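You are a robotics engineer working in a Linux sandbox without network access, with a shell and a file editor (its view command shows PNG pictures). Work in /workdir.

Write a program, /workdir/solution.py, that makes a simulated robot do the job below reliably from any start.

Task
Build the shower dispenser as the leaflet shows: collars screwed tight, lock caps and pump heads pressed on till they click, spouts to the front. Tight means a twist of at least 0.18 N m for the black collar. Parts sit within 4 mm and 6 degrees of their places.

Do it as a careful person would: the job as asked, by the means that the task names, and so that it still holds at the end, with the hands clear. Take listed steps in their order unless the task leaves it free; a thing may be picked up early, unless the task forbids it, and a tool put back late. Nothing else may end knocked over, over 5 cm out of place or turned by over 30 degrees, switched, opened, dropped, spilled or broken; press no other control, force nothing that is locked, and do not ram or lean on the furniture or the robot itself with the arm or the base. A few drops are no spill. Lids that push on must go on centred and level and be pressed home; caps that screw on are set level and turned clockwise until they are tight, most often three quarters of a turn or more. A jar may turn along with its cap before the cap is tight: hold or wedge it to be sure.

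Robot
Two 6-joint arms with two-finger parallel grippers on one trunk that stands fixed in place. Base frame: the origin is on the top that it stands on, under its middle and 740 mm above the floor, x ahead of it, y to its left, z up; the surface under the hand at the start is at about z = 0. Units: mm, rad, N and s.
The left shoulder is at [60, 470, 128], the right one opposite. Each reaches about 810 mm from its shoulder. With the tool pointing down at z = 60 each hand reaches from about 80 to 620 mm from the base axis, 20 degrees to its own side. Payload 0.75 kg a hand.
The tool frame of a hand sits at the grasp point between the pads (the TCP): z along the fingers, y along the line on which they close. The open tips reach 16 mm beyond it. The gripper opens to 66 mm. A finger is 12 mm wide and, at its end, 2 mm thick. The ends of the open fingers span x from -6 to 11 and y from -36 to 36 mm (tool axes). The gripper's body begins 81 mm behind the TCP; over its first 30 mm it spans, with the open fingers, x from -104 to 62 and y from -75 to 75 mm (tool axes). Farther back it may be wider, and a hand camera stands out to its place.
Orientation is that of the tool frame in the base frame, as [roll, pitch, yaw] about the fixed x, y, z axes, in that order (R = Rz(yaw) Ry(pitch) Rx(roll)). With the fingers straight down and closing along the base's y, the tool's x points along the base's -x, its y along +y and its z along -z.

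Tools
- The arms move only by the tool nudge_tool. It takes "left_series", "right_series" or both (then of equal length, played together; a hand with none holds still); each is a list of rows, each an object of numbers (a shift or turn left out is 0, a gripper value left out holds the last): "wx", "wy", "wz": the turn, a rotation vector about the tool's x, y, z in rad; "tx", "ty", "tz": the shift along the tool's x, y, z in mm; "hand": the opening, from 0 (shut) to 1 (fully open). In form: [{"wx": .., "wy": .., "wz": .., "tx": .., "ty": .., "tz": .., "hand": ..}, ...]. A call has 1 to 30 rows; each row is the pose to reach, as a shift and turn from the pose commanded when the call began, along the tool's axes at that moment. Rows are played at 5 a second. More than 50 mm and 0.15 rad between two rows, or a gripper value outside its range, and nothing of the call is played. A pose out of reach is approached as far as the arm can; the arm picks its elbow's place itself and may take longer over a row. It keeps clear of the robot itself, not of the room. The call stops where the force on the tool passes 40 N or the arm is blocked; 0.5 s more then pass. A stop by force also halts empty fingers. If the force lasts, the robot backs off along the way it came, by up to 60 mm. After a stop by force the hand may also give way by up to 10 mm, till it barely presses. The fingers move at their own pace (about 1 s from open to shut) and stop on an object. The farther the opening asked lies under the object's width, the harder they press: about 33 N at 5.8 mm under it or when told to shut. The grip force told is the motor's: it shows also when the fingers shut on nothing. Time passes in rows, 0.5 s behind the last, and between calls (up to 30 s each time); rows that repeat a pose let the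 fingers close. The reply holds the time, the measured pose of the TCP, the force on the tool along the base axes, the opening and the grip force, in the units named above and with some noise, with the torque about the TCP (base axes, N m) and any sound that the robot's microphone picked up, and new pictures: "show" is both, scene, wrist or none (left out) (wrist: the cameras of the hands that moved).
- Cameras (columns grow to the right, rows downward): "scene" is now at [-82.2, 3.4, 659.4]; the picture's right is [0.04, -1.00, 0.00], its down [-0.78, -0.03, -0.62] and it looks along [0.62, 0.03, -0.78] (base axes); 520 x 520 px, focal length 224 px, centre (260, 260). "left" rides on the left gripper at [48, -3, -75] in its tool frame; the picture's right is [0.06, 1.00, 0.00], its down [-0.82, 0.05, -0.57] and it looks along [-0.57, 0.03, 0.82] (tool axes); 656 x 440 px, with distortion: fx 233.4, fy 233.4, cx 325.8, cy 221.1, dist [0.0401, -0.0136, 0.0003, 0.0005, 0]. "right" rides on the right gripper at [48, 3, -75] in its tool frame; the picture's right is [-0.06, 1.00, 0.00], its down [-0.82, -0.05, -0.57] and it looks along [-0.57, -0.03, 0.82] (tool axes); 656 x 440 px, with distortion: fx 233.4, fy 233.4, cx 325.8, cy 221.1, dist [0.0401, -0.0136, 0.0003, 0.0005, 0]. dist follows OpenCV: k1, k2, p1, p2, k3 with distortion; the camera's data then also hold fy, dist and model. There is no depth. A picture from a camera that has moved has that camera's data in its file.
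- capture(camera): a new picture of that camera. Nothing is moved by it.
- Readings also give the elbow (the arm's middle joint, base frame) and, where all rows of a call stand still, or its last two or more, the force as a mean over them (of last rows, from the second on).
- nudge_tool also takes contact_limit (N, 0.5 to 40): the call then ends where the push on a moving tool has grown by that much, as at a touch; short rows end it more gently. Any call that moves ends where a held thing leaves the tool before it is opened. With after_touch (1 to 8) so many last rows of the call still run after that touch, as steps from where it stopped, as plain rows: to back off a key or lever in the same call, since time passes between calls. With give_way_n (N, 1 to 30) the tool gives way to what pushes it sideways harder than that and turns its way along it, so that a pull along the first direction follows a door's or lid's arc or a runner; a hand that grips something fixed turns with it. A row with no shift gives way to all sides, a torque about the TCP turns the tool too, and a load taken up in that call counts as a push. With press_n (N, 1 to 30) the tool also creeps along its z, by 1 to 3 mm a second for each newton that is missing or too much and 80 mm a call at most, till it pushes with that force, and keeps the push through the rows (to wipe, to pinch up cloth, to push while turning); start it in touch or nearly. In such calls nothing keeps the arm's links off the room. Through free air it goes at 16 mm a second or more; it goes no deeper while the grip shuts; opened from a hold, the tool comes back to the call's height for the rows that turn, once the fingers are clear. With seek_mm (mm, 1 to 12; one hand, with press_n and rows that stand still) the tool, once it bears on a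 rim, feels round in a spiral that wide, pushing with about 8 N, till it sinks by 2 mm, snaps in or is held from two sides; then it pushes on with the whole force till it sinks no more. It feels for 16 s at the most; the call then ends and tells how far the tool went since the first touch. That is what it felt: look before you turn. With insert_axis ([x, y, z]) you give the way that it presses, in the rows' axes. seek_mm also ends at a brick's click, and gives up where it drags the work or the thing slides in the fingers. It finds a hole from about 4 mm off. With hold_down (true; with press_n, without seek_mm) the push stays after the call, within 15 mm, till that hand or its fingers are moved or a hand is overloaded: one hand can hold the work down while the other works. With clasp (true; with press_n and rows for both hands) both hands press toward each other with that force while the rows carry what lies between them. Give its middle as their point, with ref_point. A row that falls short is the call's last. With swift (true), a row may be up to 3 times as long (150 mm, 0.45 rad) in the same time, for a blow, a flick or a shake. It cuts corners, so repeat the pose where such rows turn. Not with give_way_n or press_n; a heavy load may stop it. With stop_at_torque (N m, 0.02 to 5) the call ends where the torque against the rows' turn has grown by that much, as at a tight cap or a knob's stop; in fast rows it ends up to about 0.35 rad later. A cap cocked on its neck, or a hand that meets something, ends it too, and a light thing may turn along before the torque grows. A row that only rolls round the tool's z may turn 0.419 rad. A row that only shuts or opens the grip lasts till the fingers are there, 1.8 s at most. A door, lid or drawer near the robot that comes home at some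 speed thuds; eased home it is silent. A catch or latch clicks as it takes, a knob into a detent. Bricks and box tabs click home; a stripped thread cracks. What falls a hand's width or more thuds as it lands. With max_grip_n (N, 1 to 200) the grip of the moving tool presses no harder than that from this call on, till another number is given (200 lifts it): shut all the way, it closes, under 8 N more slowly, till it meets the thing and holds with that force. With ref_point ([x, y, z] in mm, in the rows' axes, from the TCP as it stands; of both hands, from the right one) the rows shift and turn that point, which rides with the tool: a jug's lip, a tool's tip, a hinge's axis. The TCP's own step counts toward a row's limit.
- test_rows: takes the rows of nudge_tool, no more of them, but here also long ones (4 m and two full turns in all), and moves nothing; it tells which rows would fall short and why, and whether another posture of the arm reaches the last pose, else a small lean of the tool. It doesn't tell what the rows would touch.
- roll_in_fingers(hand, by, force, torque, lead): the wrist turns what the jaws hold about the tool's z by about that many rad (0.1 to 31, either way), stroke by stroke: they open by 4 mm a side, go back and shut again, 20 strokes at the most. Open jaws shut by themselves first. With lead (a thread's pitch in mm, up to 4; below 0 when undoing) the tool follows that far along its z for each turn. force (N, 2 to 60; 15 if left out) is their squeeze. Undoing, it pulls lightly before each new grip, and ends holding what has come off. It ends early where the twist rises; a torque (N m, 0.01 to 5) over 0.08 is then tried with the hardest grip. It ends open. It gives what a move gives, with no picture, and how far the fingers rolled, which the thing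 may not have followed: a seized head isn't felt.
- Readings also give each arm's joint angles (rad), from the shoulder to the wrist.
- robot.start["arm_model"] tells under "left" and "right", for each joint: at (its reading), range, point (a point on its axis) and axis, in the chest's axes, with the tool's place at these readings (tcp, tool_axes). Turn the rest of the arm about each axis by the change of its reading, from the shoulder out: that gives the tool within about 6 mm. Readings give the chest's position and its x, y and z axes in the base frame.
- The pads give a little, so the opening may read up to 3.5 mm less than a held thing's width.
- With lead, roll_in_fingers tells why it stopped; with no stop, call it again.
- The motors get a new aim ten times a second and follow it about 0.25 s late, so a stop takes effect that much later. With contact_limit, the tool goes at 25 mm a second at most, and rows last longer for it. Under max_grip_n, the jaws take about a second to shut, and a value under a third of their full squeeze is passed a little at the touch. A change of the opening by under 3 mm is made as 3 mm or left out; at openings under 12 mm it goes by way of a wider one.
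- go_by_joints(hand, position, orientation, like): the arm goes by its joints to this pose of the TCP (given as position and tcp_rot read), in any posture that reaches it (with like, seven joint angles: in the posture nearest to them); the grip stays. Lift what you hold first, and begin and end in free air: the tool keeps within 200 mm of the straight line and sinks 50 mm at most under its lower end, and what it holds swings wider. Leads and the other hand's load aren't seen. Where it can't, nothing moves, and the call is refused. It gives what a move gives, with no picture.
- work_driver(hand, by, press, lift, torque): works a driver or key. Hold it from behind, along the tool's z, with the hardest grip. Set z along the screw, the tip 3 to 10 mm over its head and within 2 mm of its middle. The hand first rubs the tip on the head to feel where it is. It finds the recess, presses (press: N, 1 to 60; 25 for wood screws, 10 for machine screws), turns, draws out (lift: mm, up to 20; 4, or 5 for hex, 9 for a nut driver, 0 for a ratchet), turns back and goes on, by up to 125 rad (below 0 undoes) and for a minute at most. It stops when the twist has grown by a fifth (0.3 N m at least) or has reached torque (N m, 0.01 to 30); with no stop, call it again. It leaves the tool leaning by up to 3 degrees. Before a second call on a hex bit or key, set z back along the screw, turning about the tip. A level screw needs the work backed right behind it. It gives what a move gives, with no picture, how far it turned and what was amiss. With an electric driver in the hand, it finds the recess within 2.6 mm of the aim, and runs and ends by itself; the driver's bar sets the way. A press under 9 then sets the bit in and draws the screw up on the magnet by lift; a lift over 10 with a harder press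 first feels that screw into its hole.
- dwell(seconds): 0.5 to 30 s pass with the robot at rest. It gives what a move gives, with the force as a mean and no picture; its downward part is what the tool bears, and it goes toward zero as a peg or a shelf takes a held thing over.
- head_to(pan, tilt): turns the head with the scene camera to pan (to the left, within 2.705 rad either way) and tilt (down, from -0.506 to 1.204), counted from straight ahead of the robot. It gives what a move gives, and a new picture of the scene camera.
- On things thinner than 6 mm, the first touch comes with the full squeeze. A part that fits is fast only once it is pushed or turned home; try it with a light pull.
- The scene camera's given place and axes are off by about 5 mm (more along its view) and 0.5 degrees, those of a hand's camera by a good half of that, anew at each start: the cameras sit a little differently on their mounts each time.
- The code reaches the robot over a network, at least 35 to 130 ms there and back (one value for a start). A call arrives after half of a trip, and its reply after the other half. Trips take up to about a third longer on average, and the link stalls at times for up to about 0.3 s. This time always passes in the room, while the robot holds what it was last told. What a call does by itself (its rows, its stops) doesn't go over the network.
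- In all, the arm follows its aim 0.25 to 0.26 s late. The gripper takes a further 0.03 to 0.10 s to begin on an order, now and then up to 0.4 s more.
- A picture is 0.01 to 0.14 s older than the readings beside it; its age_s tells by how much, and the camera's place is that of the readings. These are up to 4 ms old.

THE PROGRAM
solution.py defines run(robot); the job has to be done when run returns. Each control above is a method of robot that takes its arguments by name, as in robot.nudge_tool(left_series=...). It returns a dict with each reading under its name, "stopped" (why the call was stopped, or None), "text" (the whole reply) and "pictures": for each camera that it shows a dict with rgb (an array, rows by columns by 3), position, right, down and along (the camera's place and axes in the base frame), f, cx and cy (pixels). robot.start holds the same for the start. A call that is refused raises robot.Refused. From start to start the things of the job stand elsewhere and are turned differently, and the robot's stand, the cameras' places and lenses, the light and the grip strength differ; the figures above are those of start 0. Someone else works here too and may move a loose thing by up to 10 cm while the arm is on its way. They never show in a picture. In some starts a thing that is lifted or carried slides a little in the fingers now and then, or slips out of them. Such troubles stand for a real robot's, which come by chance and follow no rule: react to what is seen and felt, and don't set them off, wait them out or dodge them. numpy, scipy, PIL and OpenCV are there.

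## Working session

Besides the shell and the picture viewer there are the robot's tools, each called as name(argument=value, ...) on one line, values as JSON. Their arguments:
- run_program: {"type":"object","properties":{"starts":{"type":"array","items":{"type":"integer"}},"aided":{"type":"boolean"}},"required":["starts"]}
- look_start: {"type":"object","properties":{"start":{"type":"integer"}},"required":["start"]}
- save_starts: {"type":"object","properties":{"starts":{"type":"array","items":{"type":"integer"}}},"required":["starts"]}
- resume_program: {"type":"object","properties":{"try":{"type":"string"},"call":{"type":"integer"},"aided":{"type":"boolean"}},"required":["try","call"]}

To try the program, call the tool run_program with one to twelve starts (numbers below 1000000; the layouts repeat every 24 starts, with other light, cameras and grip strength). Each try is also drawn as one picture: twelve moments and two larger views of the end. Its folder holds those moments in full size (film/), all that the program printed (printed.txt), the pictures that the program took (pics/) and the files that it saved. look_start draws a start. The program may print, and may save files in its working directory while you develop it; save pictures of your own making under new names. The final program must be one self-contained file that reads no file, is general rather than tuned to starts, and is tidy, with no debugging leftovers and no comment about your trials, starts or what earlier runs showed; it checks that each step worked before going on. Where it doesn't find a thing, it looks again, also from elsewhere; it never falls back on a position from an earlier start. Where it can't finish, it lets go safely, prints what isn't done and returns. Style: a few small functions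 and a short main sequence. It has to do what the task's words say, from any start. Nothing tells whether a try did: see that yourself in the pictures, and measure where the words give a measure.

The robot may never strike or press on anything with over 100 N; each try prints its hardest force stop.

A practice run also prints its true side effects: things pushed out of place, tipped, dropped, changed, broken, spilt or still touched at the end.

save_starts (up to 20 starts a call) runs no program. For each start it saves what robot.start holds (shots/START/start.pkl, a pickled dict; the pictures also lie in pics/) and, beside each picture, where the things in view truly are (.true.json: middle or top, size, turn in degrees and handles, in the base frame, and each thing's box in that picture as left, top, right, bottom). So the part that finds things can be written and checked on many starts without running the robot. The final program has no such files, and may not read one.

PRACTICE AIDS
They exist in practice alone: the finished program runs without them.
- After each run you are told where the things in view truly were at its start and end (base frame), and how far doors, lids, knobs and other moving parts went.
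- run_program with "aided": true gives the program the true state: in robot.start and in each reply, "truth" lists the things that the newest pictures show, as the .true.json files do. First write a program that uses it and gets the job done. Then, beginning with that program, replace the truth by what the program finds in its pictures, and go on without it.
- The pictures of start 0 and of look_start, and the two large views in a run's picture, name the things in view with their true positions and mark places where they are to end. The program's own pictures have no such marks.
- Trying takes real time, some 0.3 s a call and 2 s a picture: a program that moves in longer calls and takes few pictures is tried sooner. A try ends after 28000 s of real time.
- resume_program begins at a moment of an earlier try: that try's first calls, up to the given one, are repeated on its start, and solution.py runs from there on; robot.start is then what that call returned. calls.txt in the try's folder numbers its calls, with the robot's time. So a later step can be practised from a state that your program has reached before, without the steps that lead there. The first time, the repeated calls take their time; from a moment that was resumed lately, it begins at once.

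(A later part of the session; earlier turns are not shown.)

```bash
cd /workdir && cat src/f_plan.py src/g_bench.py
```

```text
# ---------------------------------------------------------------- choosing grips

HOVER = 45.0
ROBOT = [lathe((50, 0), (50, 12)), lathe((40, 0), (40, 500)).moved(frame(turn=(0, -0.25, 0))),
         *(lathe(*profile, y=y).moved(frame((60, 0, 0))) for y in (470, -470)
           for profile in (((100, 0), (100, 20)), ((55, 0), (55, 150))))]
HAND_BOXES = [((-33, 33), (-75, 75), (-81,)), ((-33, 33), (-75, 75), (-120,)), ((44, 68), (-22, 22), (-74, -100)),
              ((-115, -40), (-30, 30), (-95, -147))]
HAND = np.array([(x, y, z) for xs, ys, zs in HAND_BOXES for z in zs
                 for x in np.linspace(*xs, 1 + int(np.ptp(xs) / 10)) for y in np.linspace(*ys, 1 + int(np.ptp(ys) / 10))])


def dots(solids):
    """Points along the edges of solids, a few mm apart."""
    ends = [solid.points[edge] for solid in solids for edge in solid.edges]
    return np.unique(np.vstack([np.linspace(a, b, 2 + int(norm(b - a) / 6)) for a, b in ends]).round(), axis=0)


FINGER_DOTS = dots([Solid(FINGER), Solid(KNUCKLE)])


def clearances(arm, tool, opening, obstacles, load=np.zeros((0, 3))):
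    """How far the hand, the forearm and the points of a load stay from the table and from each obstacle."""
    swing, shoulder = arm.joints_for(tool)[:2]
    elbow = apply(arm.root @ frame(turn=(0, 0, swing)) @ frame(turn=(0, shoulder, 0)), (0, 0, arm.links[0]))
    limb = np.linspace(apply(tool, (0, 0, -arm.links[2])), elbow, 10)
    fine = apply(tool, np.vstack([*both_fingers(FINGER_DOTS, opening), load]))
    points = np.vstack([fine, apply(tool, HAND), limb])
    padding = np.repeat([0, 4, 45], [len(fine), len(HAND), len(limb)])
    return np.array([(points[:, 2] - padding).min(), *((solid.distance(points) - padding).min() for solid in obstacles)])


def strain(arm, tool):
    """How awkward the arm's posture is at a tool pose; infinite where it cannot be taken."""
    _, _, elbow, forearm, bend, roll = arm.joints_for(tool)
    if arm.span(tool) > REACH or elbow > 2.8 or not 0.2 < bend < 2.05 or abs(forearm) > 1.3 or abs(roll) > 2.3:
        return np.inf
    return 0.3 * roll ** 2 + 0.5 * forearm ** 2 + (max(arm.span(tool) - 565, 0) / 25) ** 2 + (max(0.45 - bend, 0) / 0.2) ** 2


def crowding(arm, tool, opening, obstacles):
    """How cramped the hand is at a tool pose; infinite where it would touch something."""
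    gaps = clearances(arm, tool, opening, obstacles)
    return np.inf if gaps.min() < 0.3 else np.sum((np.maximum(12 - gaps[1:], 0) / 6) ** 2)


def grip_on(kind, heading, tilt):
    """The tool's pose in a part's own frame, for a heading and a tilt in degrees."""
    tool = pointing(kind.tips, np.radians(heading), np.radians(tilt)) @ frame((-2.5 if tilt else 0, 0, -9))
    return raised(tool, kind.tips[2] - apply(tool, FINGER)[:, 2].min())


@dataclass
class Plan:
    cost: float
    arm: Arm
    kind: Kind              # how the part is held
    grip: np.ndarray        # the tool in the part's frame
    goal: np.ndarray
    spin: np.ndarray        # the turn of the part at its goal that leaves it looking the same


def best_plan(arms, kind, part, goal, obstacles, tried=()):
    """The easiest way for one arm to take a part to the goal, or None; grips like those already tried count as harder."""
    known = {}

    def cached(rate, arm, tool, *more):
        key = rate, arm.side, (tool.round(2) + 0).tobytes()
        if key not in known:
            known[key] = rate(arm, tool, *more)
        return known[key]

    def posture(arm, tool):
        return strain(arm, tool) + strain(arm, raised(tool, kind.lift))

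    spins = [upright(0, 0, 0, yaw) for yaw in np.arange(0, 6.28, kind.period or np.pi / 12)]
    plans = []
    for arm, tilt, heading, rise in itertools.product(arms, kind.tilts, kind.headings, kind.rises):
        grip = raised(grip_on(kind, heading, tilt), rise)
        cost = cached(posture, arm, part.pose @ grip) + (tilt / 20) ** 2 + rise / 2
        cost += sum(3 * np.exp(-norm(gap(tool, part.pose @ grip) / np.repeat((30, 0.35), 3)) ** 2) for other, tool in tried if other is arm)
        plans += [Plan(cost + cached(posture, arm, goal @ spin @ grip), arm, kind, grip, goal, spin) for spin in spins if cost < np.inf]
    best, least = None, np.inf
    for plan in sorted(plans, key=lambda plan: plan.cost):
        if plan.cost >= least:
            break
        plan.cost += sum(cached(crowding, plan.arm, pose @ plan.grip, kind.opening, obstacles) for pose in (part.pose, goal @ plan.spin))
        if plan.cost < least and plan.arm.permits(part.pose @ plan.grip):
            best, least = plan, plan.cost
    return best


# ---------------------------------------------------------------- the bench: what is where, and getting about

LAID_OUT = [*BOTTLES.values(), RACK, *[PUMP] * 3, LEAFLET, BAR, *PLATES.values(), *[CAP] * 2, *[COLLAR] * 3, *[HEAD] * 3]
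PANS = (0.0, 0.4, -0.4)
BASE_VIEWS = ((0, 25, 150, 200), (40, 15, 110, 190), (-35, 40, 200, 190), (0, 5, 60, 185), (70, 20, 120, 185), (0, 45, 260, 230),
              (20, 35, 170, 210), (-20, 20, 110, 200))


class Bench:
    """The robot's two arms and all that it knows of the things before it."""

    def __init__(self, robot):
        self.robot, self.arms = robot, [Arm(robot, side) for side in ("left", "right")]
        self.built, self.fixed, self.loose = [], [], []
        self.stands, self.mistaken, self.surveys = {}, [], 0

    def solids(self, without=None, sure=False):
        things = [thing for thing in self.built + self.fixed + [thing for thing in self.loose if thing.sure or not sure] if thing is not without]
        return ROBOT + [solid for thing in things for solid in thing.solids] + sum(self.stands.values(), [])

    def clear(self, arm, path):
        """Whether the hand and its load keep well away from everything along these joint angles."""
        obstacles = self.solids(arm.load)
        points = dots(placed(arm.load.kind.solids, arm.held)) if arm.load else np.zeros((0, 3))
        return all(clearances(arm, arm.pose_at(joints, arm.errors), arm.width, obstacles, points).min() > 14 for joints in path)

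    def hover(self, arm, tool):
        """The pose above a tool pose at which the hand has room to open fully."""
        poses = [arm.within_reach(raised(tool, rise)) for rise in HOVER + np.arange(0, 100, 15)]
        return next((pose for pose in poses if clearances(arm, pose, OPEN, self.solids()).min() > 6), poses[-1])

    def travel(self, arm, goal):
        """Goes up, across and down to the goal, no higher than it takes for the hand and its load to clear everything."""
        goal = arm.within_reach(goal)
        for height in max(arm.pose[2, 3], goal[2, 3]) + np.arange(0, 220, 15):
            start, end = (arm.within_reach(raised(pose, height - pose[2, 3])) for pose in (arm.pose, goal))
            across = arm.path(start, end)
            if self.clear(arm, across):
                up = arm.path(arm.pose, start, 20) if height > arm.pose[2, 3] + 1 else []
                down = arm.path(end, goal, 15) if height > goal[2, 3] + 1 else []
                return arm.go(up + across + down)
        raise Trouble(f"no clear way for the {arm.side} arm")

    def watch(self, arm, judge):
        """Gives what the judge makes of the hand's view. Where that fails, the hand looks from either side and comes back."""
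        here = arm.pose
        with suppress(Trouble):
            return judge(arm.look())
        for aside in (45, -45):
            ways = (arm.path(raised(here, rise), raised(here, rise) @ frame((0, aside, 0))) for rise in (15, 45, 75, 105))
            for way in itertools.islice((way for way in ways if self.clear(arm, way)), 1):
                way = arm.path(here, arm.pose_at(way[0], arm.errors), 15) + way
                arm.go(way)
                try:
                    with suppress(Trouble):
                        return judge(arm.look())
                finally:
                    arm.go(way[::-1] + [arm.joints_for(here)])
        return judge(arm.look())

    def park(self, but=None):
        """Takes the arms to the sides of the table, out of each other's way and out of the head's view."""
        for arm in self.arms:
            side = np.sign(arm.shoulder[1])
            rest = pointing(arm.shoulder + (260, 40 * side, 130), 0.15 * side)
            if arm is not but and norm(gap(arm.pose, rest)[:3]) > 40:
                arm.regain()
                self.travel(arm, rest)

    def register(self, view):
        """The move that carries the built-up dispenser to where a hand's view shows it."""
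        solids = [solid for thing in self.built for solid in thing.solids]
        hiders = [solid for thing in self.loose for solid in thing.solids]
        for scale in (1, 3):
            fit = Fit(view, solids, view.pose, scale * np.array([2, 2, 2, 0.008, 0.008, 0.008]), hiders)
            if fit.match > 0.58 - 0.06 * scale:
                return fit.move
        raise Trouble("the dispenser is not seen where it should be")

    def seat(self, view, part, host, offset):
        """Where a hand's view shows the held part's place, going by the host's outline close to it."""
        move = self.register(view)
        goal = move @ host.pose @ offset
        guides = [solid for thing in host.stack for solid in placed(thing.solids, move)]
        hiders = [solid for thing in self.built if thing not in host.stack for solid in placed(thing.solids, move)]
        fit = Fit(view, guides, goal, (1.5, 1.5, 0.2, 1e-4, 1e-4, 1e-4), part.solids + hiders, near=part.kind.solids[0].moved(goal))
        if fit.match < 0.55 or fit.count < 25:
            return goal
        for thing in host.stack if host.kind is not BASE else ():
            thing.pose = inv(move) @ fit.move @ move @ thing.pose
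        return fit.move @ goal

    def head_view(self):
        """The head's view of the table, each time from another side."""
        self.park()
        self.surveys += 1
        return View(self.robot.head_to(pan=PANS[self.surveys % len(PANS) - 1], tilt=1.0)["pictures"]["scene"])

    def find_base(self):
        for _ in PANS:
            match, pose = spot(self.head_view(), BASE, ROBOT)
            if match > 0.4:
                self.surveys -= 1
                self.fasten(Thing(BASE, upright(*pose[:2, 3], 0, yaw_of(pose))))
                return self.built[0]
        raise Trouble("the dispenser's base is not found")

    def survey(self):
        """Looks with the head for all things that no hand's camera has made sure of."""
        view, base = self.head_view(), self.built[0]
        fit = Fit(view, base.solids, base.pose, (5, 5, 8, 0.003, 0.003, 0.015), [s for t in self.built[1:] for s in t.solids])
        view.pose = inv(fit.move) @ view.pose
        self.loose = [thing for thing in self.loose if thing.sure]
        self.fixed = [thing for thing in self.fixed if thing.sure or len(self.built) > 1]
        for kind in LAID_OUT:
            if sum(thing.kind is kind for thing in self.built + self.fixed + self.loose) < LAID_OUT.count(kind):
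                pose = self.hanger() if kind is PUMP else spot(view, kind, self.solids() + self.mistaken)[1]
                if pose is not None:
                    (self.fixed if kind in (RACK, LEAFLET) else self.loose).append(Thing(kind, pose))

    def hanger(self):
        """The place on the rack that no known pump accounts for."""
        known = [thing.pose for thing in self.loose + self.fixed] + [thing.source for thing in self.built[1:]]
        places = [rack.pose @ upright(0, y, PUMP.rest) for rack in self.fixed if rack.kind is RACK for y in HANGERS]
        return max(places, key=lambda place: min(norm(gap(place, pose)[:3]) for pose in known), default=None)

    def forget(self, part):
        """Drops a part that is not to be had where it was seen; the next few surveys pass that spot over."""
        self.mistaken = [*self.mistaken[-2:], lathe((20, 0), (20, 20)).moved(part.pose)]
        self.loose.remove(part)

    def fasten(self, part, host=None):
        """Counts a part as built in. All that is on one bottle shifts together."""
        part.stack = host.stack if host and host.kind is not BASE else []
        part.stack.append(part)
        self.built.append(part)
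        self.loose = [thing for thing in self.loose if thing is not part]

    def calibrate(self, arm):
        """Learns the camera's place on the hand and the arm's offsets, from views of the base."""
        base, seen = self.built[0], []
        bearing = np.arctan2(*(base.pose[:3, 3] - arm.shoulder)[1::-1])
        self.park(but=arm)
        for swing, tilt, back, height in BASE_VIEWS:
            heading = bearing - np.sign(bearing) * np.radians(swing)
            point = apply(upright(*base.pose[:2, 3], 0, heading), (-back, 0, height))
            tool = arm.within_reach(pointing(point, heading, np.radians(tilt)))
            if len(seen) < 6 and strain(arm, tool) < np.inf and clearances(arm, tool, OPEN, self.solids()).min() > 25:
                self.travel(arm, tool)
                seen.append((arm.look().picture, arm.joints))
        arm.find_mount([picture for picture, _ in seen])
        hiders = [solid for thing in self.loose for solid in thing.solids]
        for picture, joints in seen + seen:
            if not any(joints is sighting[0] for sighting in arm.sightings):
                view = arm.view(picture, joints)
                pivot = frame(arm.pose_at(joints, arm.errors)[:3, 3])
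                fit = Fit(view, base.solids, pivot, np.repeat((5, 0.02) if arm.sightings else (8, 0.05), 3), hiders)
                if fit.match > 0.6:
                    arm.learn(joints, view, fit, pivot)
        if len(arm.sightings) < 3:
            raise Trouble(f"the {arm.side} hand's camera does not find the base")

    def locate(self, view, part):
        """Updates a loose part and its neighbours from a hand's view."""
        match, pose = spot(view, part.kind, self.solids(part), part.pose)
        if match < part.kind.match:
            raise Missing(f"the {part.kind.name} is not where it was seen")
        part.pose, part.sure = pose, True
        for other in self.loose + self.fixed:
            if other is not part and norm(gap(other.pose, pose)[:2]) < 130:
                match, better = spot(view, other.kind, self.solids(other), other.pose)
                if match > max(0.55, other.kind.match + 0.1):
                    other.pose, other.sure = better, True

    def free_spots(self):
        """Bare places on the table that both arms reach, the roomiest first."""
        spots = grid(((120, 300), (-140, 141)), 20) + (0, 0, 5)
        room = np.min([solid.distance(spots) for solid in self.solids()], axis=0)
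        ranks = np.argsort(norm(spots - (200, 0, 0), axis=1) / 10 - np.minimum(room, 70))
        return [spots[i, :2] for i in ranks[:20] if room[i] > 38]
```

```bash
cd /workdir && ./lg 022_start72 "SURVEY|TAKE pump head|LOCATE pump head" 0 1024 20 600; cat src/e_find.py; cat src/d_parts.py
```

```text
[6 14] SURVEY base 339 1; pump rack 441 -301; leaflet 573 -14; green bottle 478 274; orange bottle 451 -15; purple bottle 470 154; pump 441 -357; pump 441 -245; pump 441 -301; lock bar 243 292; green name plate 327 239; orange name plate 310 362; purple name plate 327 304; lock cap 228 47; lock cap 246 -220; collar 350 -329; collar 355 -252; collar 338 -415; pump head 177 -166; pump head 161 -103; pump head 135 -362;
[910 1663] LOCATE pump head (78.7 -66.4 -0.1 | 0.0 0.0 21.0) [(390, 0.65), (391, 0.62)]
[912 1668] LOCATE pump head (80.2 -68.2 -0.1 | 0.0 0.0 22.5) [(392, 0.51), (393, 0.69), (394, 0.41), (395, 0.75)]
[921 1684] TAKE pump head left tilt 0 cost 1.8 w 19.6
[959 1752] LOCATE pump head (175.8 -163.0 0.0 | 0.0 0.0 16.5) [(419, 0.66), (420, 0.47), (421, 0.66)]
[965 1763] TAKE pump head right tilt 12 cost 1.4 w 19.6


# ---------------------------------------------------------------- finding things in a view

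TABLE = ((0, 620), (-640, 640))


def colour_scores(view, kind, pose, shifts):
    """How clearly a patch of the kind's colour and size shows on the table at the pose, for each of the shifts."""
    low, high = kind.solids[0].points.min(0), kind.solids[0].points.max(0)
    spokes = np.vstack([np.diag(high - low) * side for side in (0.46, -0.46)])
    ends = view.project(shifts[:, None] + apply(pose, (low + high) / 2 + spokes))
    middle = ends.mean(1, keepdims=True)
    ellipse = np.linalg.cholesky((ends - middle).transpose(0, 2, 1) @ (ends - middle) / 2 + 0.5 * np.eye(2))
    pattern = np.array(circle(0.45, 0)[:-1:4] + circle(0.85, 0)[:-1:2] + circle(1.8, 0)[:-1])[:, :2]
    tones = view.pick(view.tones, middle + pattern @ ellipse.transpose(0, 2, 1)) - view.table
    bare = (norm(tones[:, 21:, 1:], axis=2) < 0.075) & (tones[:, 21:, 0] > -0.6)
    tones[..., 0] -= (tones[:, 21:, 0] * bare).sum(1, keepdims=True) / (bare.sum(1, keepdims=True) + 1e-3)
    like = likeness(tones, kind)
    return (like[:, :21].mean(1) - like[:, 21:].mean(1)) * np.minimum(1, bare.mean(1) / kind.bare) * view.inside(middle[:, 0])


def proposals(view, kind, area, known, count):
    """The poses within the area that look most like the kind by colour, and are neither behind nor in known solids."""
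    body = kind.solids[0].points
    short, long = np.sort(np.ptp(body, axis=0)[:2])
    shifts = grid(area, np.clip(short / 5, 3.5, 15))
    yaws = np.radians(range(-30, 31, 10)) if long > 1.5 * short else [0.0]
    scores = np.array([colour_scores(view, kind, upright(0, 0, kind.rest, yaw), shifts) for yaw in yaws])
    best, found = scores.max(0), []
    while len(found) < count and best.max() > 0.04:
        i = best.argmax()
        pose = upright(*shifts[i, :2], kind.rest, yaws[scores[:, i].argmax()])
        hidden = any(solid.hides(view.pose[:3, 3], apply(pose, [body.mean(0)]))[0] for solid in [*known, *view.hiders])
        if not hidden and all(solid.distance(pose[:3, 3]) > 3 for solid in known):
            found.append(pose)
        best[norm(shifts - shifts[i], axis=1) < np.clip(short, 20, 50)] = 0
    return found


def fit_standing(view, kind, pose, known, close):
    """The best fit of a thing that stands about at the pose, however it is turned, and its pose then."""
    slack = np.clip(np.ptp(kind.solids[0].points, axis=0).max() / 12, 5 if close else 3, 20)
    paint, stand = (view.paint(kind), kind.stand) if close else (None, ())

    def fitted(start, share):
        spread = (slack * share, slack * share, 0.2 if close and kind is HEAD else 1.2 if close else 0.7, 0.003, 0.003, 0.11 * share * bool(kind.period) + 1e-4)
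        fit = Fit(view, placed(kind.solids, start), start, spread, known + placed(stand, start), paint)
        return fit, fit.move @ start

    _, pose = max((fitted(pose @ upright(x, y, 0, yaw), 1) for x, y, yaw in kind.tries), key=lambda pair: pair[0].match)
    return fitted(pose, 0.4)


def shine(view, head):
    """How strongly light and dark mix on the crown of a pump head, which mirrors the room."""
    crown = apply(head, [point for radius in (2, 5, 8) for point in circle(radius, 20)])
    return np.ptp(np.percentile(view.pick(view.tones, view.project(crown))[:, 0], (10, 90)))


def along_spout(view, head):
    """A pump head's pose, turned to where its spout shows: that has the table's colour, but is streaked lengthwise."""
    across = np.arange(-7, 7.1, 0.5)
    strip = [[(x, y, 15.5) for y in across] for x in np.arange(-31, -13, 1.5)]
    poses = [upright(*head[:3, 3], yaw) for yaw in np.radians(np.arange(0, 360, 1.5))]
    pixels = np.vstack([view.project(apply(pose, strip)) for pose in poses]).astype(np.float32)
    profiles = cv2.remap(view.rgb, pixels, None, cv2.INTER_LINEAR).reshape(len(poses), 3, 4, len(across), 3).mean(2)
    slopes = norm(profiles[:, :, 2:] - profiles[:, :, :-2], axis=3)
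    streaks = slopes / (slopes + 25 * view.grain)
    left, right, beside = (streaks[..., columns].mean(2) for columns in (slice(7, 13), slice(14, 20), np.abs(across[1:-1]) > 4))
    return poses[(np.minimum(left, right) - beside).mean(1).argmax()]


def spot(view, kind, known, guess=None):
    """The likeliest pose of such a thing, near the guess if there is one, and how well its outline matches there."""
    close, found = guess is not None, [(0.0, 0.0, None)]
    area = guess[:2, 3:] + (-125, 125) if close else TABLE
    for pose in proposals(view, kind, area, known, 3 if close else 6) + [guess] * close:
        fit, pose = fit_standing(view, kind, pose, known, close)
        match, colour = fit.match * fit.count / (fit.count + 12), colour_scores(view, kind, pose, np.zeros((1, 3)))[0]
        if close and kind is HEAD:
            pose, fit.fill = along_spout(view, pose), min(shine(view, pose), 1) ** 2.5
        on_table = all(low < at < high for (low, high), at in zip(TABLE, pose[:2, 3]))
        if on_table and fit.fill > 0.33 and (colour > 0.05 or norm(kind.tone[1:]) < 0.3):
            far = norm(gap(guess, pose)[:2]) / 120 if close else 0
            score = np.sqrt(max(colour, 0) + 0.1) * (0.15 + match ** 2) * (0.2 + max(fit.fill - fit.spill, 0))
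            found.append((score / (1 + far ** 2), match, pose))
    return max(found, key=lambda entry: entry[0])[1:]


# ---------------------------------------------------------------- the things and their shapes

# Ways to try a part on a rim: a shift along and across the line of sight, and the radius of a swirl.
NUDGES = ((0, 0, 0), (0, 0, 2.5), (0, 0, 4), (1, 0, 0), (-1, 0, 2.5), (0, 1, 2.5), (0, -1, 0), (2, 0, 3), (-2, 0, 3))
PROBE = (0, 4, 0)


@dataclass(eq=False)
class Kind:
    """A shape, with its origin in the middle of the face that it stands on, and how it is found and handled."""
    name: str
    solids: list                    # the first is its main body
    tone: tuple                     # against the table, as logarithms: brightness, red over green, blue over green
    period: float = 0.0             # the least turn after which it looks the same; 0 if it is round
    shade: float = 0.35             # how much its brightness counts
    bare: float = 1.0               # how much of the table around it is bare
    match: float = 0.5              # the least share of its outline that shows from close by
    rest: float = 0.0               # how high its origin lies where it is laid out
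    stand: tuple = ()               # the solids that it lies on there
    tries: tuple = ((0, 0, 0),)     # x, y and yaw, from a rough pose, at which its outline is tried
    tips: tuple = (0, 0, 4)         # where the fingers take it: between them, and at the height of their tips
    width: float = 0.0              # across the grip
    room: float = 6.0               # between it and each open finger
    headings: tuple = tuple(range(0, 360, 15))      # of its grips, in degrees
    tilts: tuple = (-12, 0, 12, 24, 35)
    rises: tuple = (0,)             # of the fingertips over their usual height
    stages: tuple = ()              # x and z, from its place, at which it passes a rim on the way in
    nudges: tuple = NUDGES
    floor: float = -2.0             # the height over its place that it is lowered to
    slack: float = 3.5              # how far short of that it may be let go
    push: float = 0.0               # the most that it is pressed home with, if it has to click

    @property
    def opening(self):
        return self.width + 2 * self.room

    @property
    def lift(self):
        return self.stages[0][1] + 10

    @property
    def top(self):
        return max(solid.points[:, 2].max() for solid in self.solids)


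@dataclass(eq=False)
class Thing:
    kind: Kind
    pose: np.ndarray
    source: np.ndarray = None       # where it was last picked up
    tried: tuple = ()               # the arms and tool poses with which it has been gone for
    sure: bool = False              # whether a hand's camera has seen it there
    stack: list = None              # once built in: itself and the things that shift with it

    @property
    def solids(self):
        return placed(self.kind.solids, self.pose)


POCKETS = {"green": 80.0, "orange": 0.0, "purple": -80.0}
TONES = {"green": (-0.42, -0.58, -0.34), "orange": (-0.55, 0.52, -0.86), "purple": (-0.92, 0.3, 0.63)}
POSTS = (128.0, -128.0)
HANGERS = (56.0, 0.0, -56.0)
TURNS = [(0, 0, k * np.pi / 8) for k in range(16)]

POCKET = [block((-30.1, 30.1), (-30.1, 30.1), (5.5, 33.3)), block((-41.6, -38.6), (-29.8, 29.8), (5.5, 14.7)),
          *(block((-41.6, -30), (side * 26.8, side * 29.8), (5.5, 23.1)) for side in (1, -1)),
          *(block((-41.6, -38.8), (side * 22.7, side * 27.3), (14.2, 23.1)) for side in (1, -1))]
POST = [lathe((7.9, 5.5), (7.9, 87.7)), lathe((4, 87), (4, 104), (2, 106))]

BASE = Kind("base", [Solid([(x, side * y, z) for side in (1, -1) for xs, y, z in
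                            (((-53.7, 45), 150, -2.4), ((-53.7, 45), 150, 5.6), ((-53, 44.3), 149.3, 6.8)) for x in xs]),
                     *(solid for y in POCKETS.values() for solid in placed(POCKET, upright(0, y))),
                     *(solid for y in POSTS for solid in placed(POST, upright(0, y)))], (-1.5, -0.08, 0.15), 2 * np.pi)
LEAFLET = Kind("leaflet", [block((0, 1), (-215, 215), (0, 305)).moved(frame(turn=(0, 0.53, 0)))], (0.05, -0.03, 0.13), 2 * np.pi,
               shade=0.15, bare=0.3, tries=[(x, y, 0) for x in (-40, 0, 40) for y in (-50, 0, 50)])
RACK = Kind("pump rack", [block((-21.7, 21.7), (-84.5, 84.5), (0, 100.5))], (-0.36, 0.19, -0.35), np.pi)
BOTTLES = {colour: Kind(colour + " bottle",
                        [Solid(rounded_square(25.1, 5.6, 0) + rounded_square(25.1, 5.6, 77.7) + rounded_square(21.4, 3.6, 81.4)),
                         lathe((12, 81), (12, 105), (11, 106), bore=8.4)],
                        tone, np.pi / 2, bare=0.3, tries=TURNS[:4], tips=(0, 0, 86), width=24, room=8, stages=((0, 27.3),))
           for colour, tone in TONES.items()}
PLATES = {colour: Kind(colour + " name plate", [block((-3.5, 3.5), (-26, 26), (0, 36))], tone, 2 * np.pi, bare=0.1, rest=4,
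                       stand=[block((-14, 14), (-34, 34), (-4, 10))], tips=(-2.5, 0, 26), width=52, room=2.2, headings=(0,),
                       tilts=(26, 33), stages=((-1.5, 27.3), (0.2, 17.1)), match=0.44) for colour, tone in TONES.items()}
BAR = Kind("lock bar", [block((-21, 21), (-142.3, 142.3), (0, 8), [*((y, 13.5) for y in POCKETS.values()), *((y, 4.4) for y in POSTS)])],
           (-0.27, -0.01, 0.06), np.pi, shade=0.2, rest=12, stand=[block((-30, 30), (y - 7, y + 7), (-12, 0)) for y in (35, -35)],
           tries=[(0, y, 0) for y in (-70, -35, 0, 35, 70)], tips=(0, 0, -3), width=42, room=5, headings=(90, 270),
           stages=((0, 24.3),), slack=8, match=0.72)
CAP = Kind("lock cap", [lathe((8.9, 0), (8.9, 16.1), (6, 18))], (-1.0, 0.8, -0.16), tips=(0, 0, 4), width=18, rises=(0, 5),
           stages=((0, 10),), push=23)
PUMP = Kind("pump", [lathe((6.8, 1), (6.8, 23.6)), lathe((12, 0), (12, 1.3)), lathe((3.6, 23), (3.6, 31.8), (2.6, 32.8)),
                     lathe((3, -35.5), (7.4, -28.7), (7.4, 0.5)), lathe((3, -92), (3, -35))], (0.0, -0.03, 0.13), rest=100.2,
            tips=(0, 0, 7), width=13.6, tilts=(0, 12, 24, 35, 43, 50), stages=((0, 92), (0, 33)), match=0.4)
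COLLAR = Kind("collar", [lathe((16.2, 0), (16.8, 15.8), (16.1, 18), bore=8)], (-1.35, 0, 0.07), tips=(0, 0, 3), width=32, room=5,
              rises=(0, 6), stages=((0, 38.8), (0, 15)), floor=8.0)
HEAD = Kind("pump head", [lathe((10.4, 0), (10.4, 19)), lathe((10.35, 9), (10.35, 20.3), (9, 21)),
                          lathe((3.7, 10), (3.7, 32.5)).moved(frame((0, 0, 14.5), (0, -np.pi / 2, 0)))], (-0.45, 0.02, 0), 2 * np.pi,
            match=0.36, tries=TURNS, tips=(0, 0, 5), width=20.6, headings=(0, 18, -18, 180, 162, -162), tilts=(-12, 0, 12), rises=(0, 4),
            stages=((0, 8.8),), nudges=(PROBE, *NUDGES[:2], (1.5, 0, 2.5), (-1.5, 0, 2.5), (0, 1.5, 2.5), (0, -1.5, 2.5)), push=16)
# Grips that only serve to fetch a pump head from a cramped spot: along its spout, or at a slant that swings the spout aside.
HEAD_FETCHES = [replace(HEAD, tips=(-11.1, 0, 5), width=42.8, headings=(75, 90, 105, 255, 270, 285), tilts=(-24, -12, 0)),
                replace(HEAD, tips=(-3, 0, 5), room=22, tilts=(-24, -12, 0), headings=[h for h in range(0, 360, 15) if abs(h % 180 - 90) > 20])]
```

```bash
cd /workdir && ./lg 022_start88 "SURVEY" 0 400 5 700;  ./lg 022_start88 "." 1150 1491 400 150 | grep -v -E "SETTLE|REGISTER|FIT|WATCH" | awk 'NR<=110' | cut -c1-130
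```

```text
[6 13] SURVEY base 342 -48; pump rack 443 -349; leaflet 540 32; green bottle 449 233; orange bottle 218 -27; purple bottle 514 371; pump 443 -293; pump 443 -405; pump 443 -349; lock bar 246 242; green name plate 327 189; orange name plate 317 309; purple name plate 327 252; lock cap 228 -124; lock cap 171 -85; collar 322 -278; collar 363 -418; collar 378 -348; pump head 214 -362; pump head 149 -350; pump head 149 -242;
[336 633] SURVEY base 342 -48; pump rack 443 -349; leaflet 540 32; purple name plate 326 254; pump 443 -293; pump 443 -405; pump 443 -349; lock bar 243 243; orange name plate 304 159; lock cap 171 -88; lock cap 224 -124; collar 364 -417; collar 376 -345; collar 322 -279; pump head 214 -362; pump head 147 -244; pump head 148 -350;
[349 677] SURVEY base 342 -48; pump rack 443 -349; leaflet 540 32; purple name plate 326 254; pump 443 -293; pump 443 -405; pump 443 -349; lock bar 243 241; orange name plate 319 286; lock cap 171 -85; lock cap 224 -124; collar 322 -279; collar 378 -348; collar 367 -420; pump head 215 -363; pump head 148 -242; pump head 146 -349;
[1152 2013] LINE_UP pump head z 13.3 bias [ 0.46 -0.12 -1.04] miss (-0.3 -0.0 -0.8 | -0.1 -0.1 -0.0)
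[1155 2029] LOWER 7.8 rim 8.8 floor -2.0 r 2.5 off (0.5 -0.8 7.8 | 0.3 0.3 0.1) F [-1.3, 3.0, 5.3]
[1157 2031]    fit 568 in_hand<place 1157_left [ 0.03  0.03 -0.01  0.    0.   -0.09] m 0.63 n 122 f 1.00
[1157 2031]    fit 569 in_hand<place 1157_left [ 0.05  0.03 -0.01  0.    0.   -0.09] m 0.62 n 122 f 1.00
[1157 2031]    fit 570 register<g 1157_left [0.08 1.68 0.34 0.78 0.11 0.16] m 0.71 n 1091 f 1.00
[1157 2031]    fit 571 seat<place 1157_left [-0.06 -0.18  0.01 -0.    0.   -0.  ] m 0.75 n 64 f 1.00
[1162 2037]    fit 572 in_hand<place 1162_left [ 0.05  0.02 -0.01  0.    0.    0.03] m 0.61 n 122 f 1.00
[1162 2037]    fit 573 in_hand<place 1162_left [ 0.05  0.02 -0.01  0.    0.    0.03] m 0.61 n 122 f 1.00
[1162 2037]    fit 574 register<g 1162_left [0.25 1.74 0.39 0.75 0.04 0.12] m 0.71 n 1061 f 1.00
[1162 2037]    fit 575 seat<place 1162_left [-0.01 -0.09  0.   -0.   -0.   -0.  ] m 0.69 n 54 f 1.00
[1166 2042] LINE_UP pump head z 13.3 bias [-0.98  0.29 -1.04] miss (0.1 0.5 0.5 | 0.0 -0.1 -0.1)
[1169 2058] LOWER 7.7 rim 8.8 floor -2.0 r 2.5 off (1.0 -0.0 7.7 | 0.6 0.5 -0.0) F [-0.7, 0.9, 7.2]
[1171 2060]    fit 576 in_hand<place 1171_left [-0.03  0.02 -0.01  0.    0.    0.11] m 0.60 n 122 f 1.00
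[1171 2060]    fit 577 in_hand<place 1171_left [-0.03  0.02 -0.01  0.    0.    0.11] m 0.60 n 122 f 1.00
[1171 2060]    fit 578 register<g 1171_left [0.22 1.69 0.27 0.81 0.11 0.1 ] m 0.71 n 1085 f 1.00
[1171 2060]    fit 579 seat<place 1171_left [-0.23 -0.16  0.01 -0.    0.    0.  ] m 0.69 n 62 f 1.00
[1174 2063]    fit 580 in_hand<place 1174_left [-0.48 -0.24 -0.01 -0.   -0.   -0.26] m 0.59 n 123 f 1.00
[1174 2063]    fit 581 in_hand<place 1174_left [-0.49 -0.24 -0.01 -0.   -0.   -0.26] m 0.59 n 123 f 1.00
[1174 2063]    fit 582 register<g 1174_left [0.29 1.61 0.28 0.8  0.14 0.17] m 0.71 n 1112 f 1.00
[1174 2063]    fit 583 seat<place 1174_left [-0.07 -0.06  0.02  0.    0.   -0.  ] m 0.76 n 71 f 1.00
[1174 2063] LINE_UP pump head z 13.3 bias [ 1.9  -0.54 -1.04] miss (-0.4 0.1 1.0 | 0.0 -0.1 -0.2)
[1177 2080] LOWER 10.0 rim 8.8 floor -2.0 r 2.5 off (1.0 -0.7 10.0 | 0.4 0.1 -0.1) F [-5.2, 8.0, 2.7]
[1179 2082]    fit 584 in_hand<place 1179_left [-0.56 -0.11 -0.01 -0.   -0.    0.9 ] m 0.75 n 126 f 1.00
[1179 2082]    fit 585 in_hand<place 1179_left [-0.57 -0.11 -0.01 -0.   -0.    0.91] m 0.75 n 126 f 1.00
[1179 2082]    fit 586 register<g 1179_left [0.15 1.82 0.46 0.77 0.09 0.14] m 0.69 n 1132 f 1.00
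[1179 2082]    fit 587 seat<place 1179_left [ 0.13 -0.05  0.   -0.    0.   -0.  ] m 0.65 n 63 f 1.00
[1184 2087]    fit 588 in_hand<place 1184_left [ 0.32  0.03 -0.02  0.    0.   -0.08] m 0.68 n 125 f 1.00
[1184 2087]    fit 589 in_hand<place 1184_left [-0.29 -0.08 -0.01 -0.   -0.    0.23] m 0.62 n 126 f 1.00
[1184 2087]    fit 590 register<g 1184_left [ 0.57  1.7   0.27  0.77 -0.02  0.11] m 0.71 n 1071 f 1.00
[1184 2087]    fit 591 seat<place 1184_left [ 0.12  0.05  0.   -0.    0.    0.  ] m 0.60 n 58 f 1.00
[1184 2087] LINE_UP pump head z 13.3 bias [ 0.04 -1.57 -1.04] miss (-0.1 -0.2 0.4 | 0.2 -0.1 -0.1)
[1187 2104] LOWER 10.3 rim 8.8 floor -2.0 r 2.5 off (1.0 -1.5 10.3 | 0.5 0.1 -0.0) F [-2.4, 4.5, 4.5]
[1189 2106]    fit 592 in_hand<place 1189_left [-0.19 -0.02 -0.01  0.   -0.    0.11] m 0.72 n 123 f 1.00
[1189 2106]    fit 593 in_hand<place 1189_left [-0.19 -0.02 -0.01  0.   -0.    0.12] m 0.72 n 123 f 1.00
[1189 2106]    fit 594 register<g 1189_left [0.45 1.73 0.56 0.79 0.05 0.08] m 0.72 n 1099 f 1.00
[1189 2106]    fit 595 seat<place 1189_left [ 0.14  0.02 -0.   -0.    0.   -0.  ] m 0.68 n 71 f 1.00
[1194 2112]    fit 596 in_hand<place 1194_left [ 0.06 -0.01 -0.01  0.   -0.   -0.09] m 0.73 n 124 f 1.00
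[1194 2112]    fit 597 in_hand<place 1194_left [ 0.06 -0.01 -0.01  0.   -0.   -0.08] m 0.73 n 124 f 1.00
[1194 2112]    fit 598 register<g 1194_left [0.17 2.01 0.42 0.78 0.09 0.13] m 0.72 n 1090 f 1.00
[1194 2112]    fit 599 seat<place 1194_left [ 0.04 -0.09  0.01 -0.    0.   -0.  ] m 0.72 n 67 f 1.00
[1199 2117]    fit 600 in_hand<place 1199_left [ 0.14  0.08 -0.01  0.    0.   -0.05] m 0.75 n 126 f 1.00
[1199 2117]    fit 601 in_hand<place 1199_left [ 0.14  0.08 -0.01  0.    0.   -0.05] m 0.75 n 126 f 1.00
[1199 2117]    fit 602 register<g 1199_left [0.43 1.73 0.39 0.78 0.06 0.12] m 0.73 n 1079 f 1.00
[1199 2117]    fit 603 seat<place 1199_left [-0.01  0.01  0.02 -0.    0.   -0.  ] m 0.69 n 65 f 1.00
[1203 2122]    fit 604 in_hand<place 1203_left [-0.14  0.01 -0.01  0.    0.    0.06] m 0.69 n 124 f 1.00
[1203 2122]    fit 605 in_hand<place 1203_left [-0.14  0.01 -0.01  0.    0.    0.06] m 0.69 n 124 f 1.00
[1203 2122]    fit 606 register<g 1203_left [0.36 1.64 0.29 0.79 0.06 0.11] m 0.73 n 1068 f 1.00
[1203 2122]    fit 607 seat<place 1203_left [ 0.02 -0.01  0.01 -0.   -0.   -0.  ] m 0.73 n 59 f 1.00
[1203 2122] LINE_UP pump head z 13.3 bias [0.24 1.5  0.47] miss (-0.0 0.2 -0.3 | -0.1 0.1 -0.2)
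[1207 2140] LOWER 6.2 rim 8.8 floor -2.0 r 2.5 off (0.5 -0.0 6.2 | -0.4 -0.4 0.1) F [8.2, -15.2, 7.3]
[1211 2144] PRESS False off (0.0 0.5 3.4 | 0.1 -0.1 0.1) 6:5.5 10:3.6 13:3.5 16:3.4
[1212 2146] PASS_RIM False
[1213 2147] PUT TROUBLE the pump head does not go into its place
[1213 2147] MOVE_PART TROUBLE the pump head does not go into its place
[1216 2155]    fit 608 in_hand<place 1216_left [-0.84  0.02 -0.   -0.   -0.    1.18] m 0.42 n 126 f 1.00
[1216 2155]    fit 609 in_hand<place 1216_left [-0.88  0.04  0.   -0.   -0.    1.29] m 0.42 n 125 f 1.00
[1221 2160]    fit 610 in_hand<place 1221_left [ 0.06 -0.01 -0.01 -0.    0.    0.08] m 0.43 n 126 f 1.00
[1221 2160]    fit 611 in_hand<place 1221_left [ 0.07 -0.01 -0.01 -0.    0.    0.07] m 0.44 n 126 f 1.00
[1225 2165] LINE_UP pump head z 8.5 bias [0. 0. 0.] miss (0.6 -0.7 2.5 | 0.1 -0.2 0.1)
[1226 2167] LOWER 2.6 rim 4 floor -2 r 0 off (-0.0 0.2 2.6 | 0.8 0.0 0.1) F [-1.3, 4.3, 6.3]
[1230 2173] SET_DOWN 
[1230 2173] RECOVER 
[1233 2182] LOCATE pump head (203.2 -0.4 -0.0 | 0.0 0.0 1.5) [(612, 0.53), (613, 0.64)]
[1242 2195]    fit 614 in_hand<take 1242_left [ 1.62 -0.18 -0.02  0.    0.   -3.37] m 0.56 n 101 f 1.00
[1242 2195]    fit 615 in_hand<take 1242_left [ 1.68 -0.14 -0.02  0.    0.   -3.57] m 0.56 n 101 f 1.00
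[1242 2195] TAKE pump head left tilt 12 cost 3.3 w 19.4
[1244 2202]    fit 616 in_hand<place 1244_left [-0.74  0.17  0.01  0.   -0.    1.22] m 0.67 n 103 f 1.00
[1244 2202]    fit 617 in_hand<place 1244_left [-0.79  0.13  0.01  0.   -0.    1.37] m 0.64 n 103 f 1.00
[1244 2202]    fit 618 register<g 1244_left [-0.65 -1.16 -0.43 -0.13 -0.21 -0.21] m 0.71 n 648 f 1.00
[1244 2202]    fit 619 seat<place 1244_left [-0.12  0.3   0.    0.    0.   -0.  ] m 0.69 n 59 f 1.00
[1249 2208]    fit 620 in_hand<place 1249_left [-0.02  0.03  0.01 -0.   -0.   -0.19] m 0.66 n 103 f 1.00
[1249 2208]    fit 621 in_hand<place 1249_left [-0.02  0.03  0.01 -0.   -0.   -0.19] m 0.66 n 103 f 1.00
[1249 2208]    fit 622 register<g 1249_left [-0.41 -0.71 -0.58 -0.1  -0.22 -0.13] m 0.71 n 718 f 1.00
[1249 2208]    fit 623 seat<place 1249_left [-0.12  0.32  0.    0.    0.   -0.  ] m 0.71 n 66 f 1.00
[1253 2213] LINE_UP pump head z 13.3 bias [-1.59  3.67  0.  ] miss (-0.1 -0.3 1.0 | -0.2 0.1 -0.1)
[1254 2215] LOWER 7.8 rim 8.8 floor -2.0 r 0 off (0.6 -1.3 7.8 | 0.7 0.4 -0.0) F [-3.3, 7.4, 3.6]
[1256 2217]    fit 624 in_hand<place 1256_left [-0.02 -0.03  0.01 -0.   -0.    0.02] m 0.65 n 104 f 1.00
[1256 2217]    fit 625 in_hand<place 1256_left [-0.01 -0.04  0.01 -0.   -0.    0.04] m 0.65 n 105 f 1.00
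[1256 2217]    fit 626 register<g 1256_left [ 0.26 -0.75 -0.54 -0.13 -0.4  -0.2 ] m 0.75 n 678 f 1.00
[1256 2217]    fit 627 seat<place 1256_left [ 0.13  0.36  0.    0.    0.   -0.  ] m 0.71 n 62 f 1.00
[1261 2223]    fit 628 in_hand<place 1261_left [ 0.17 -0.03  0.01 -0.   -0.01 -0.17] m 0.62 n 103 f 1.00
[1261 2223]    fit 629 in_hand<place 1261_left [ 0.14 -0.03  0.01  0.   -0.01 -0.13] m 0.63 n 103 f 1.00
[1261 2223]    fit 630 register<g 1261_left [ 0.69 -0.21 -0.66 -0.   -0.44 -0.16] m 0.79 n 661 f 1.00
[1261 2223]    fit 631 seat<place 1261_left [-0.03  0.01  0.   -0.    0.   -0.  ] m 0.72 n 58 f 1.00
[1265 2228] LINE_UP pump head z 13.3 bias [-0.26 -0.09 -0.99] miss (-0.5 0.4 1.0 | -0.1 0.3 0.1)
[1267 2232] LOWER 5.6 rim 8.8 floor -2.0 r 0 off (0.4 -0.1 5.6 | -0.6 -0.2 0.1) F [6.8, -12.5, 7.4]
[1270 2235] HEARD snap
[1270 2235] PRESS True off (-2.9 -0.8 -0.4 | -0.5 1.5 0.2) 6:5.4 10:5.1 13:-0.4
[1270 2235] PASS_RIM True
[1272 2237]    fit 632 register<g 1272_left [-0.08  0.99 -0.39  0.19 -0.25 -0.25] m 0.64 n 738 f 1.00
[1272 2237]    fit 633 in_hand<keep_straight 1272_left [-0.04 -0.    0.    0.    0.   -0.48] m 0.61 n 99 f 1.00
[1272 2237]    fit 634 in_hand<keep_straight 1272_left [-0.05  0.01 -0.    0.    0.   -0.51] m 0.63 n 99 f 1.00
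[1272 2237] KEEP_STRAIGHT (-2.9 -0.2 -0.1 | -0.0 1.7 -0.2)
[1277 2245]    fit 635 register<g 1277_left [ 1.46  1.24 -0.59  0.26 -0.51 -0.4 ] m 0.77 n 618 f 1.00
[1277 2245]    fit 636 check<watch 1277_left [ 1.19  0.51 -0.   -0.    0.    0.28] m 0.55 n 76 f 1.00
[1277 2245] INSPECT pump head (0.2 82.0 136.2 | -0.0 -0.0 0.3)
[1277 2245] MOVE_PART True
[1283 2263] LOCATE pump head (151.8 -351.1 -0.0 | 0.0 0.0 6.0) [(637, 0.67), (638, 0.48), (639, 0.41), (640, 0.72)]
[1304 2275] LOCATE pump head (152.7 -352.5 -0.0 | 0.0 0.0 -3.0) [(641, 0.69), (642, 0.42), (643, 0.83), (644, 0.69)]
[1333 2294] LOCATE pump head (152.1 -355.7 -0.0 | 0.0 0.0 -10.5) [(645, 0.74), (646, 0.52), (647, 0.41), (648, 0.77)]
[1346 2314]    fit 649 in_hand<take 1346_right [ 2.81 -0.07  0.01 -0.    0.    7.25] m 0.61 n 89 f 1.00
[1346 2314]    fit 650 in_hand<take 1346_right [ 2.8  -0.03  0.    0.   -0.    8.11] m 0.60 n 90 f 1.00
[1346 2314] TAKE pump head right-relay-long tilt 12 cost 2.7 w 39.2
[1349 2322]    fit 651 in_hand<place 1349_right [ 0.97 -0.1  -0.01  0.    0.    1.53] m 0.42 n 101 f 1.00
[1349 2322]    fit 652 in_hand<place 1349_right [ 1.   -0.09 -0.01  0.    0.    1.7 ] m 0.42 n 102 f 1.00
[1354 2328]    fit 653 in_hand<place 1354_right [ 0.06 -0.06 -0.01  0.    0.    0.16] m 0.37 n 99 f 1.00
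[1354 2328]    fit 654 in_hand<place 1354_right [ 0.06 -0.06 -0.01  0.    0.    0.19] m 0.37 n 99 f 1.00
[1358 2333] LINE_UP pump head z 8.5 bias [0. 0. 0.] miss (0.5 0.1 0.5 | -0.4 -0.3 -0.0)
[1360 2336] LOWER -1.7 rim 4 floor -2 r 0 off (0.5 -0.2 -1.7 | -0.1 -0.1 -0.2) F [0.3, 1.8, 2.2]
[1364 2342] SET_DOWN 
```

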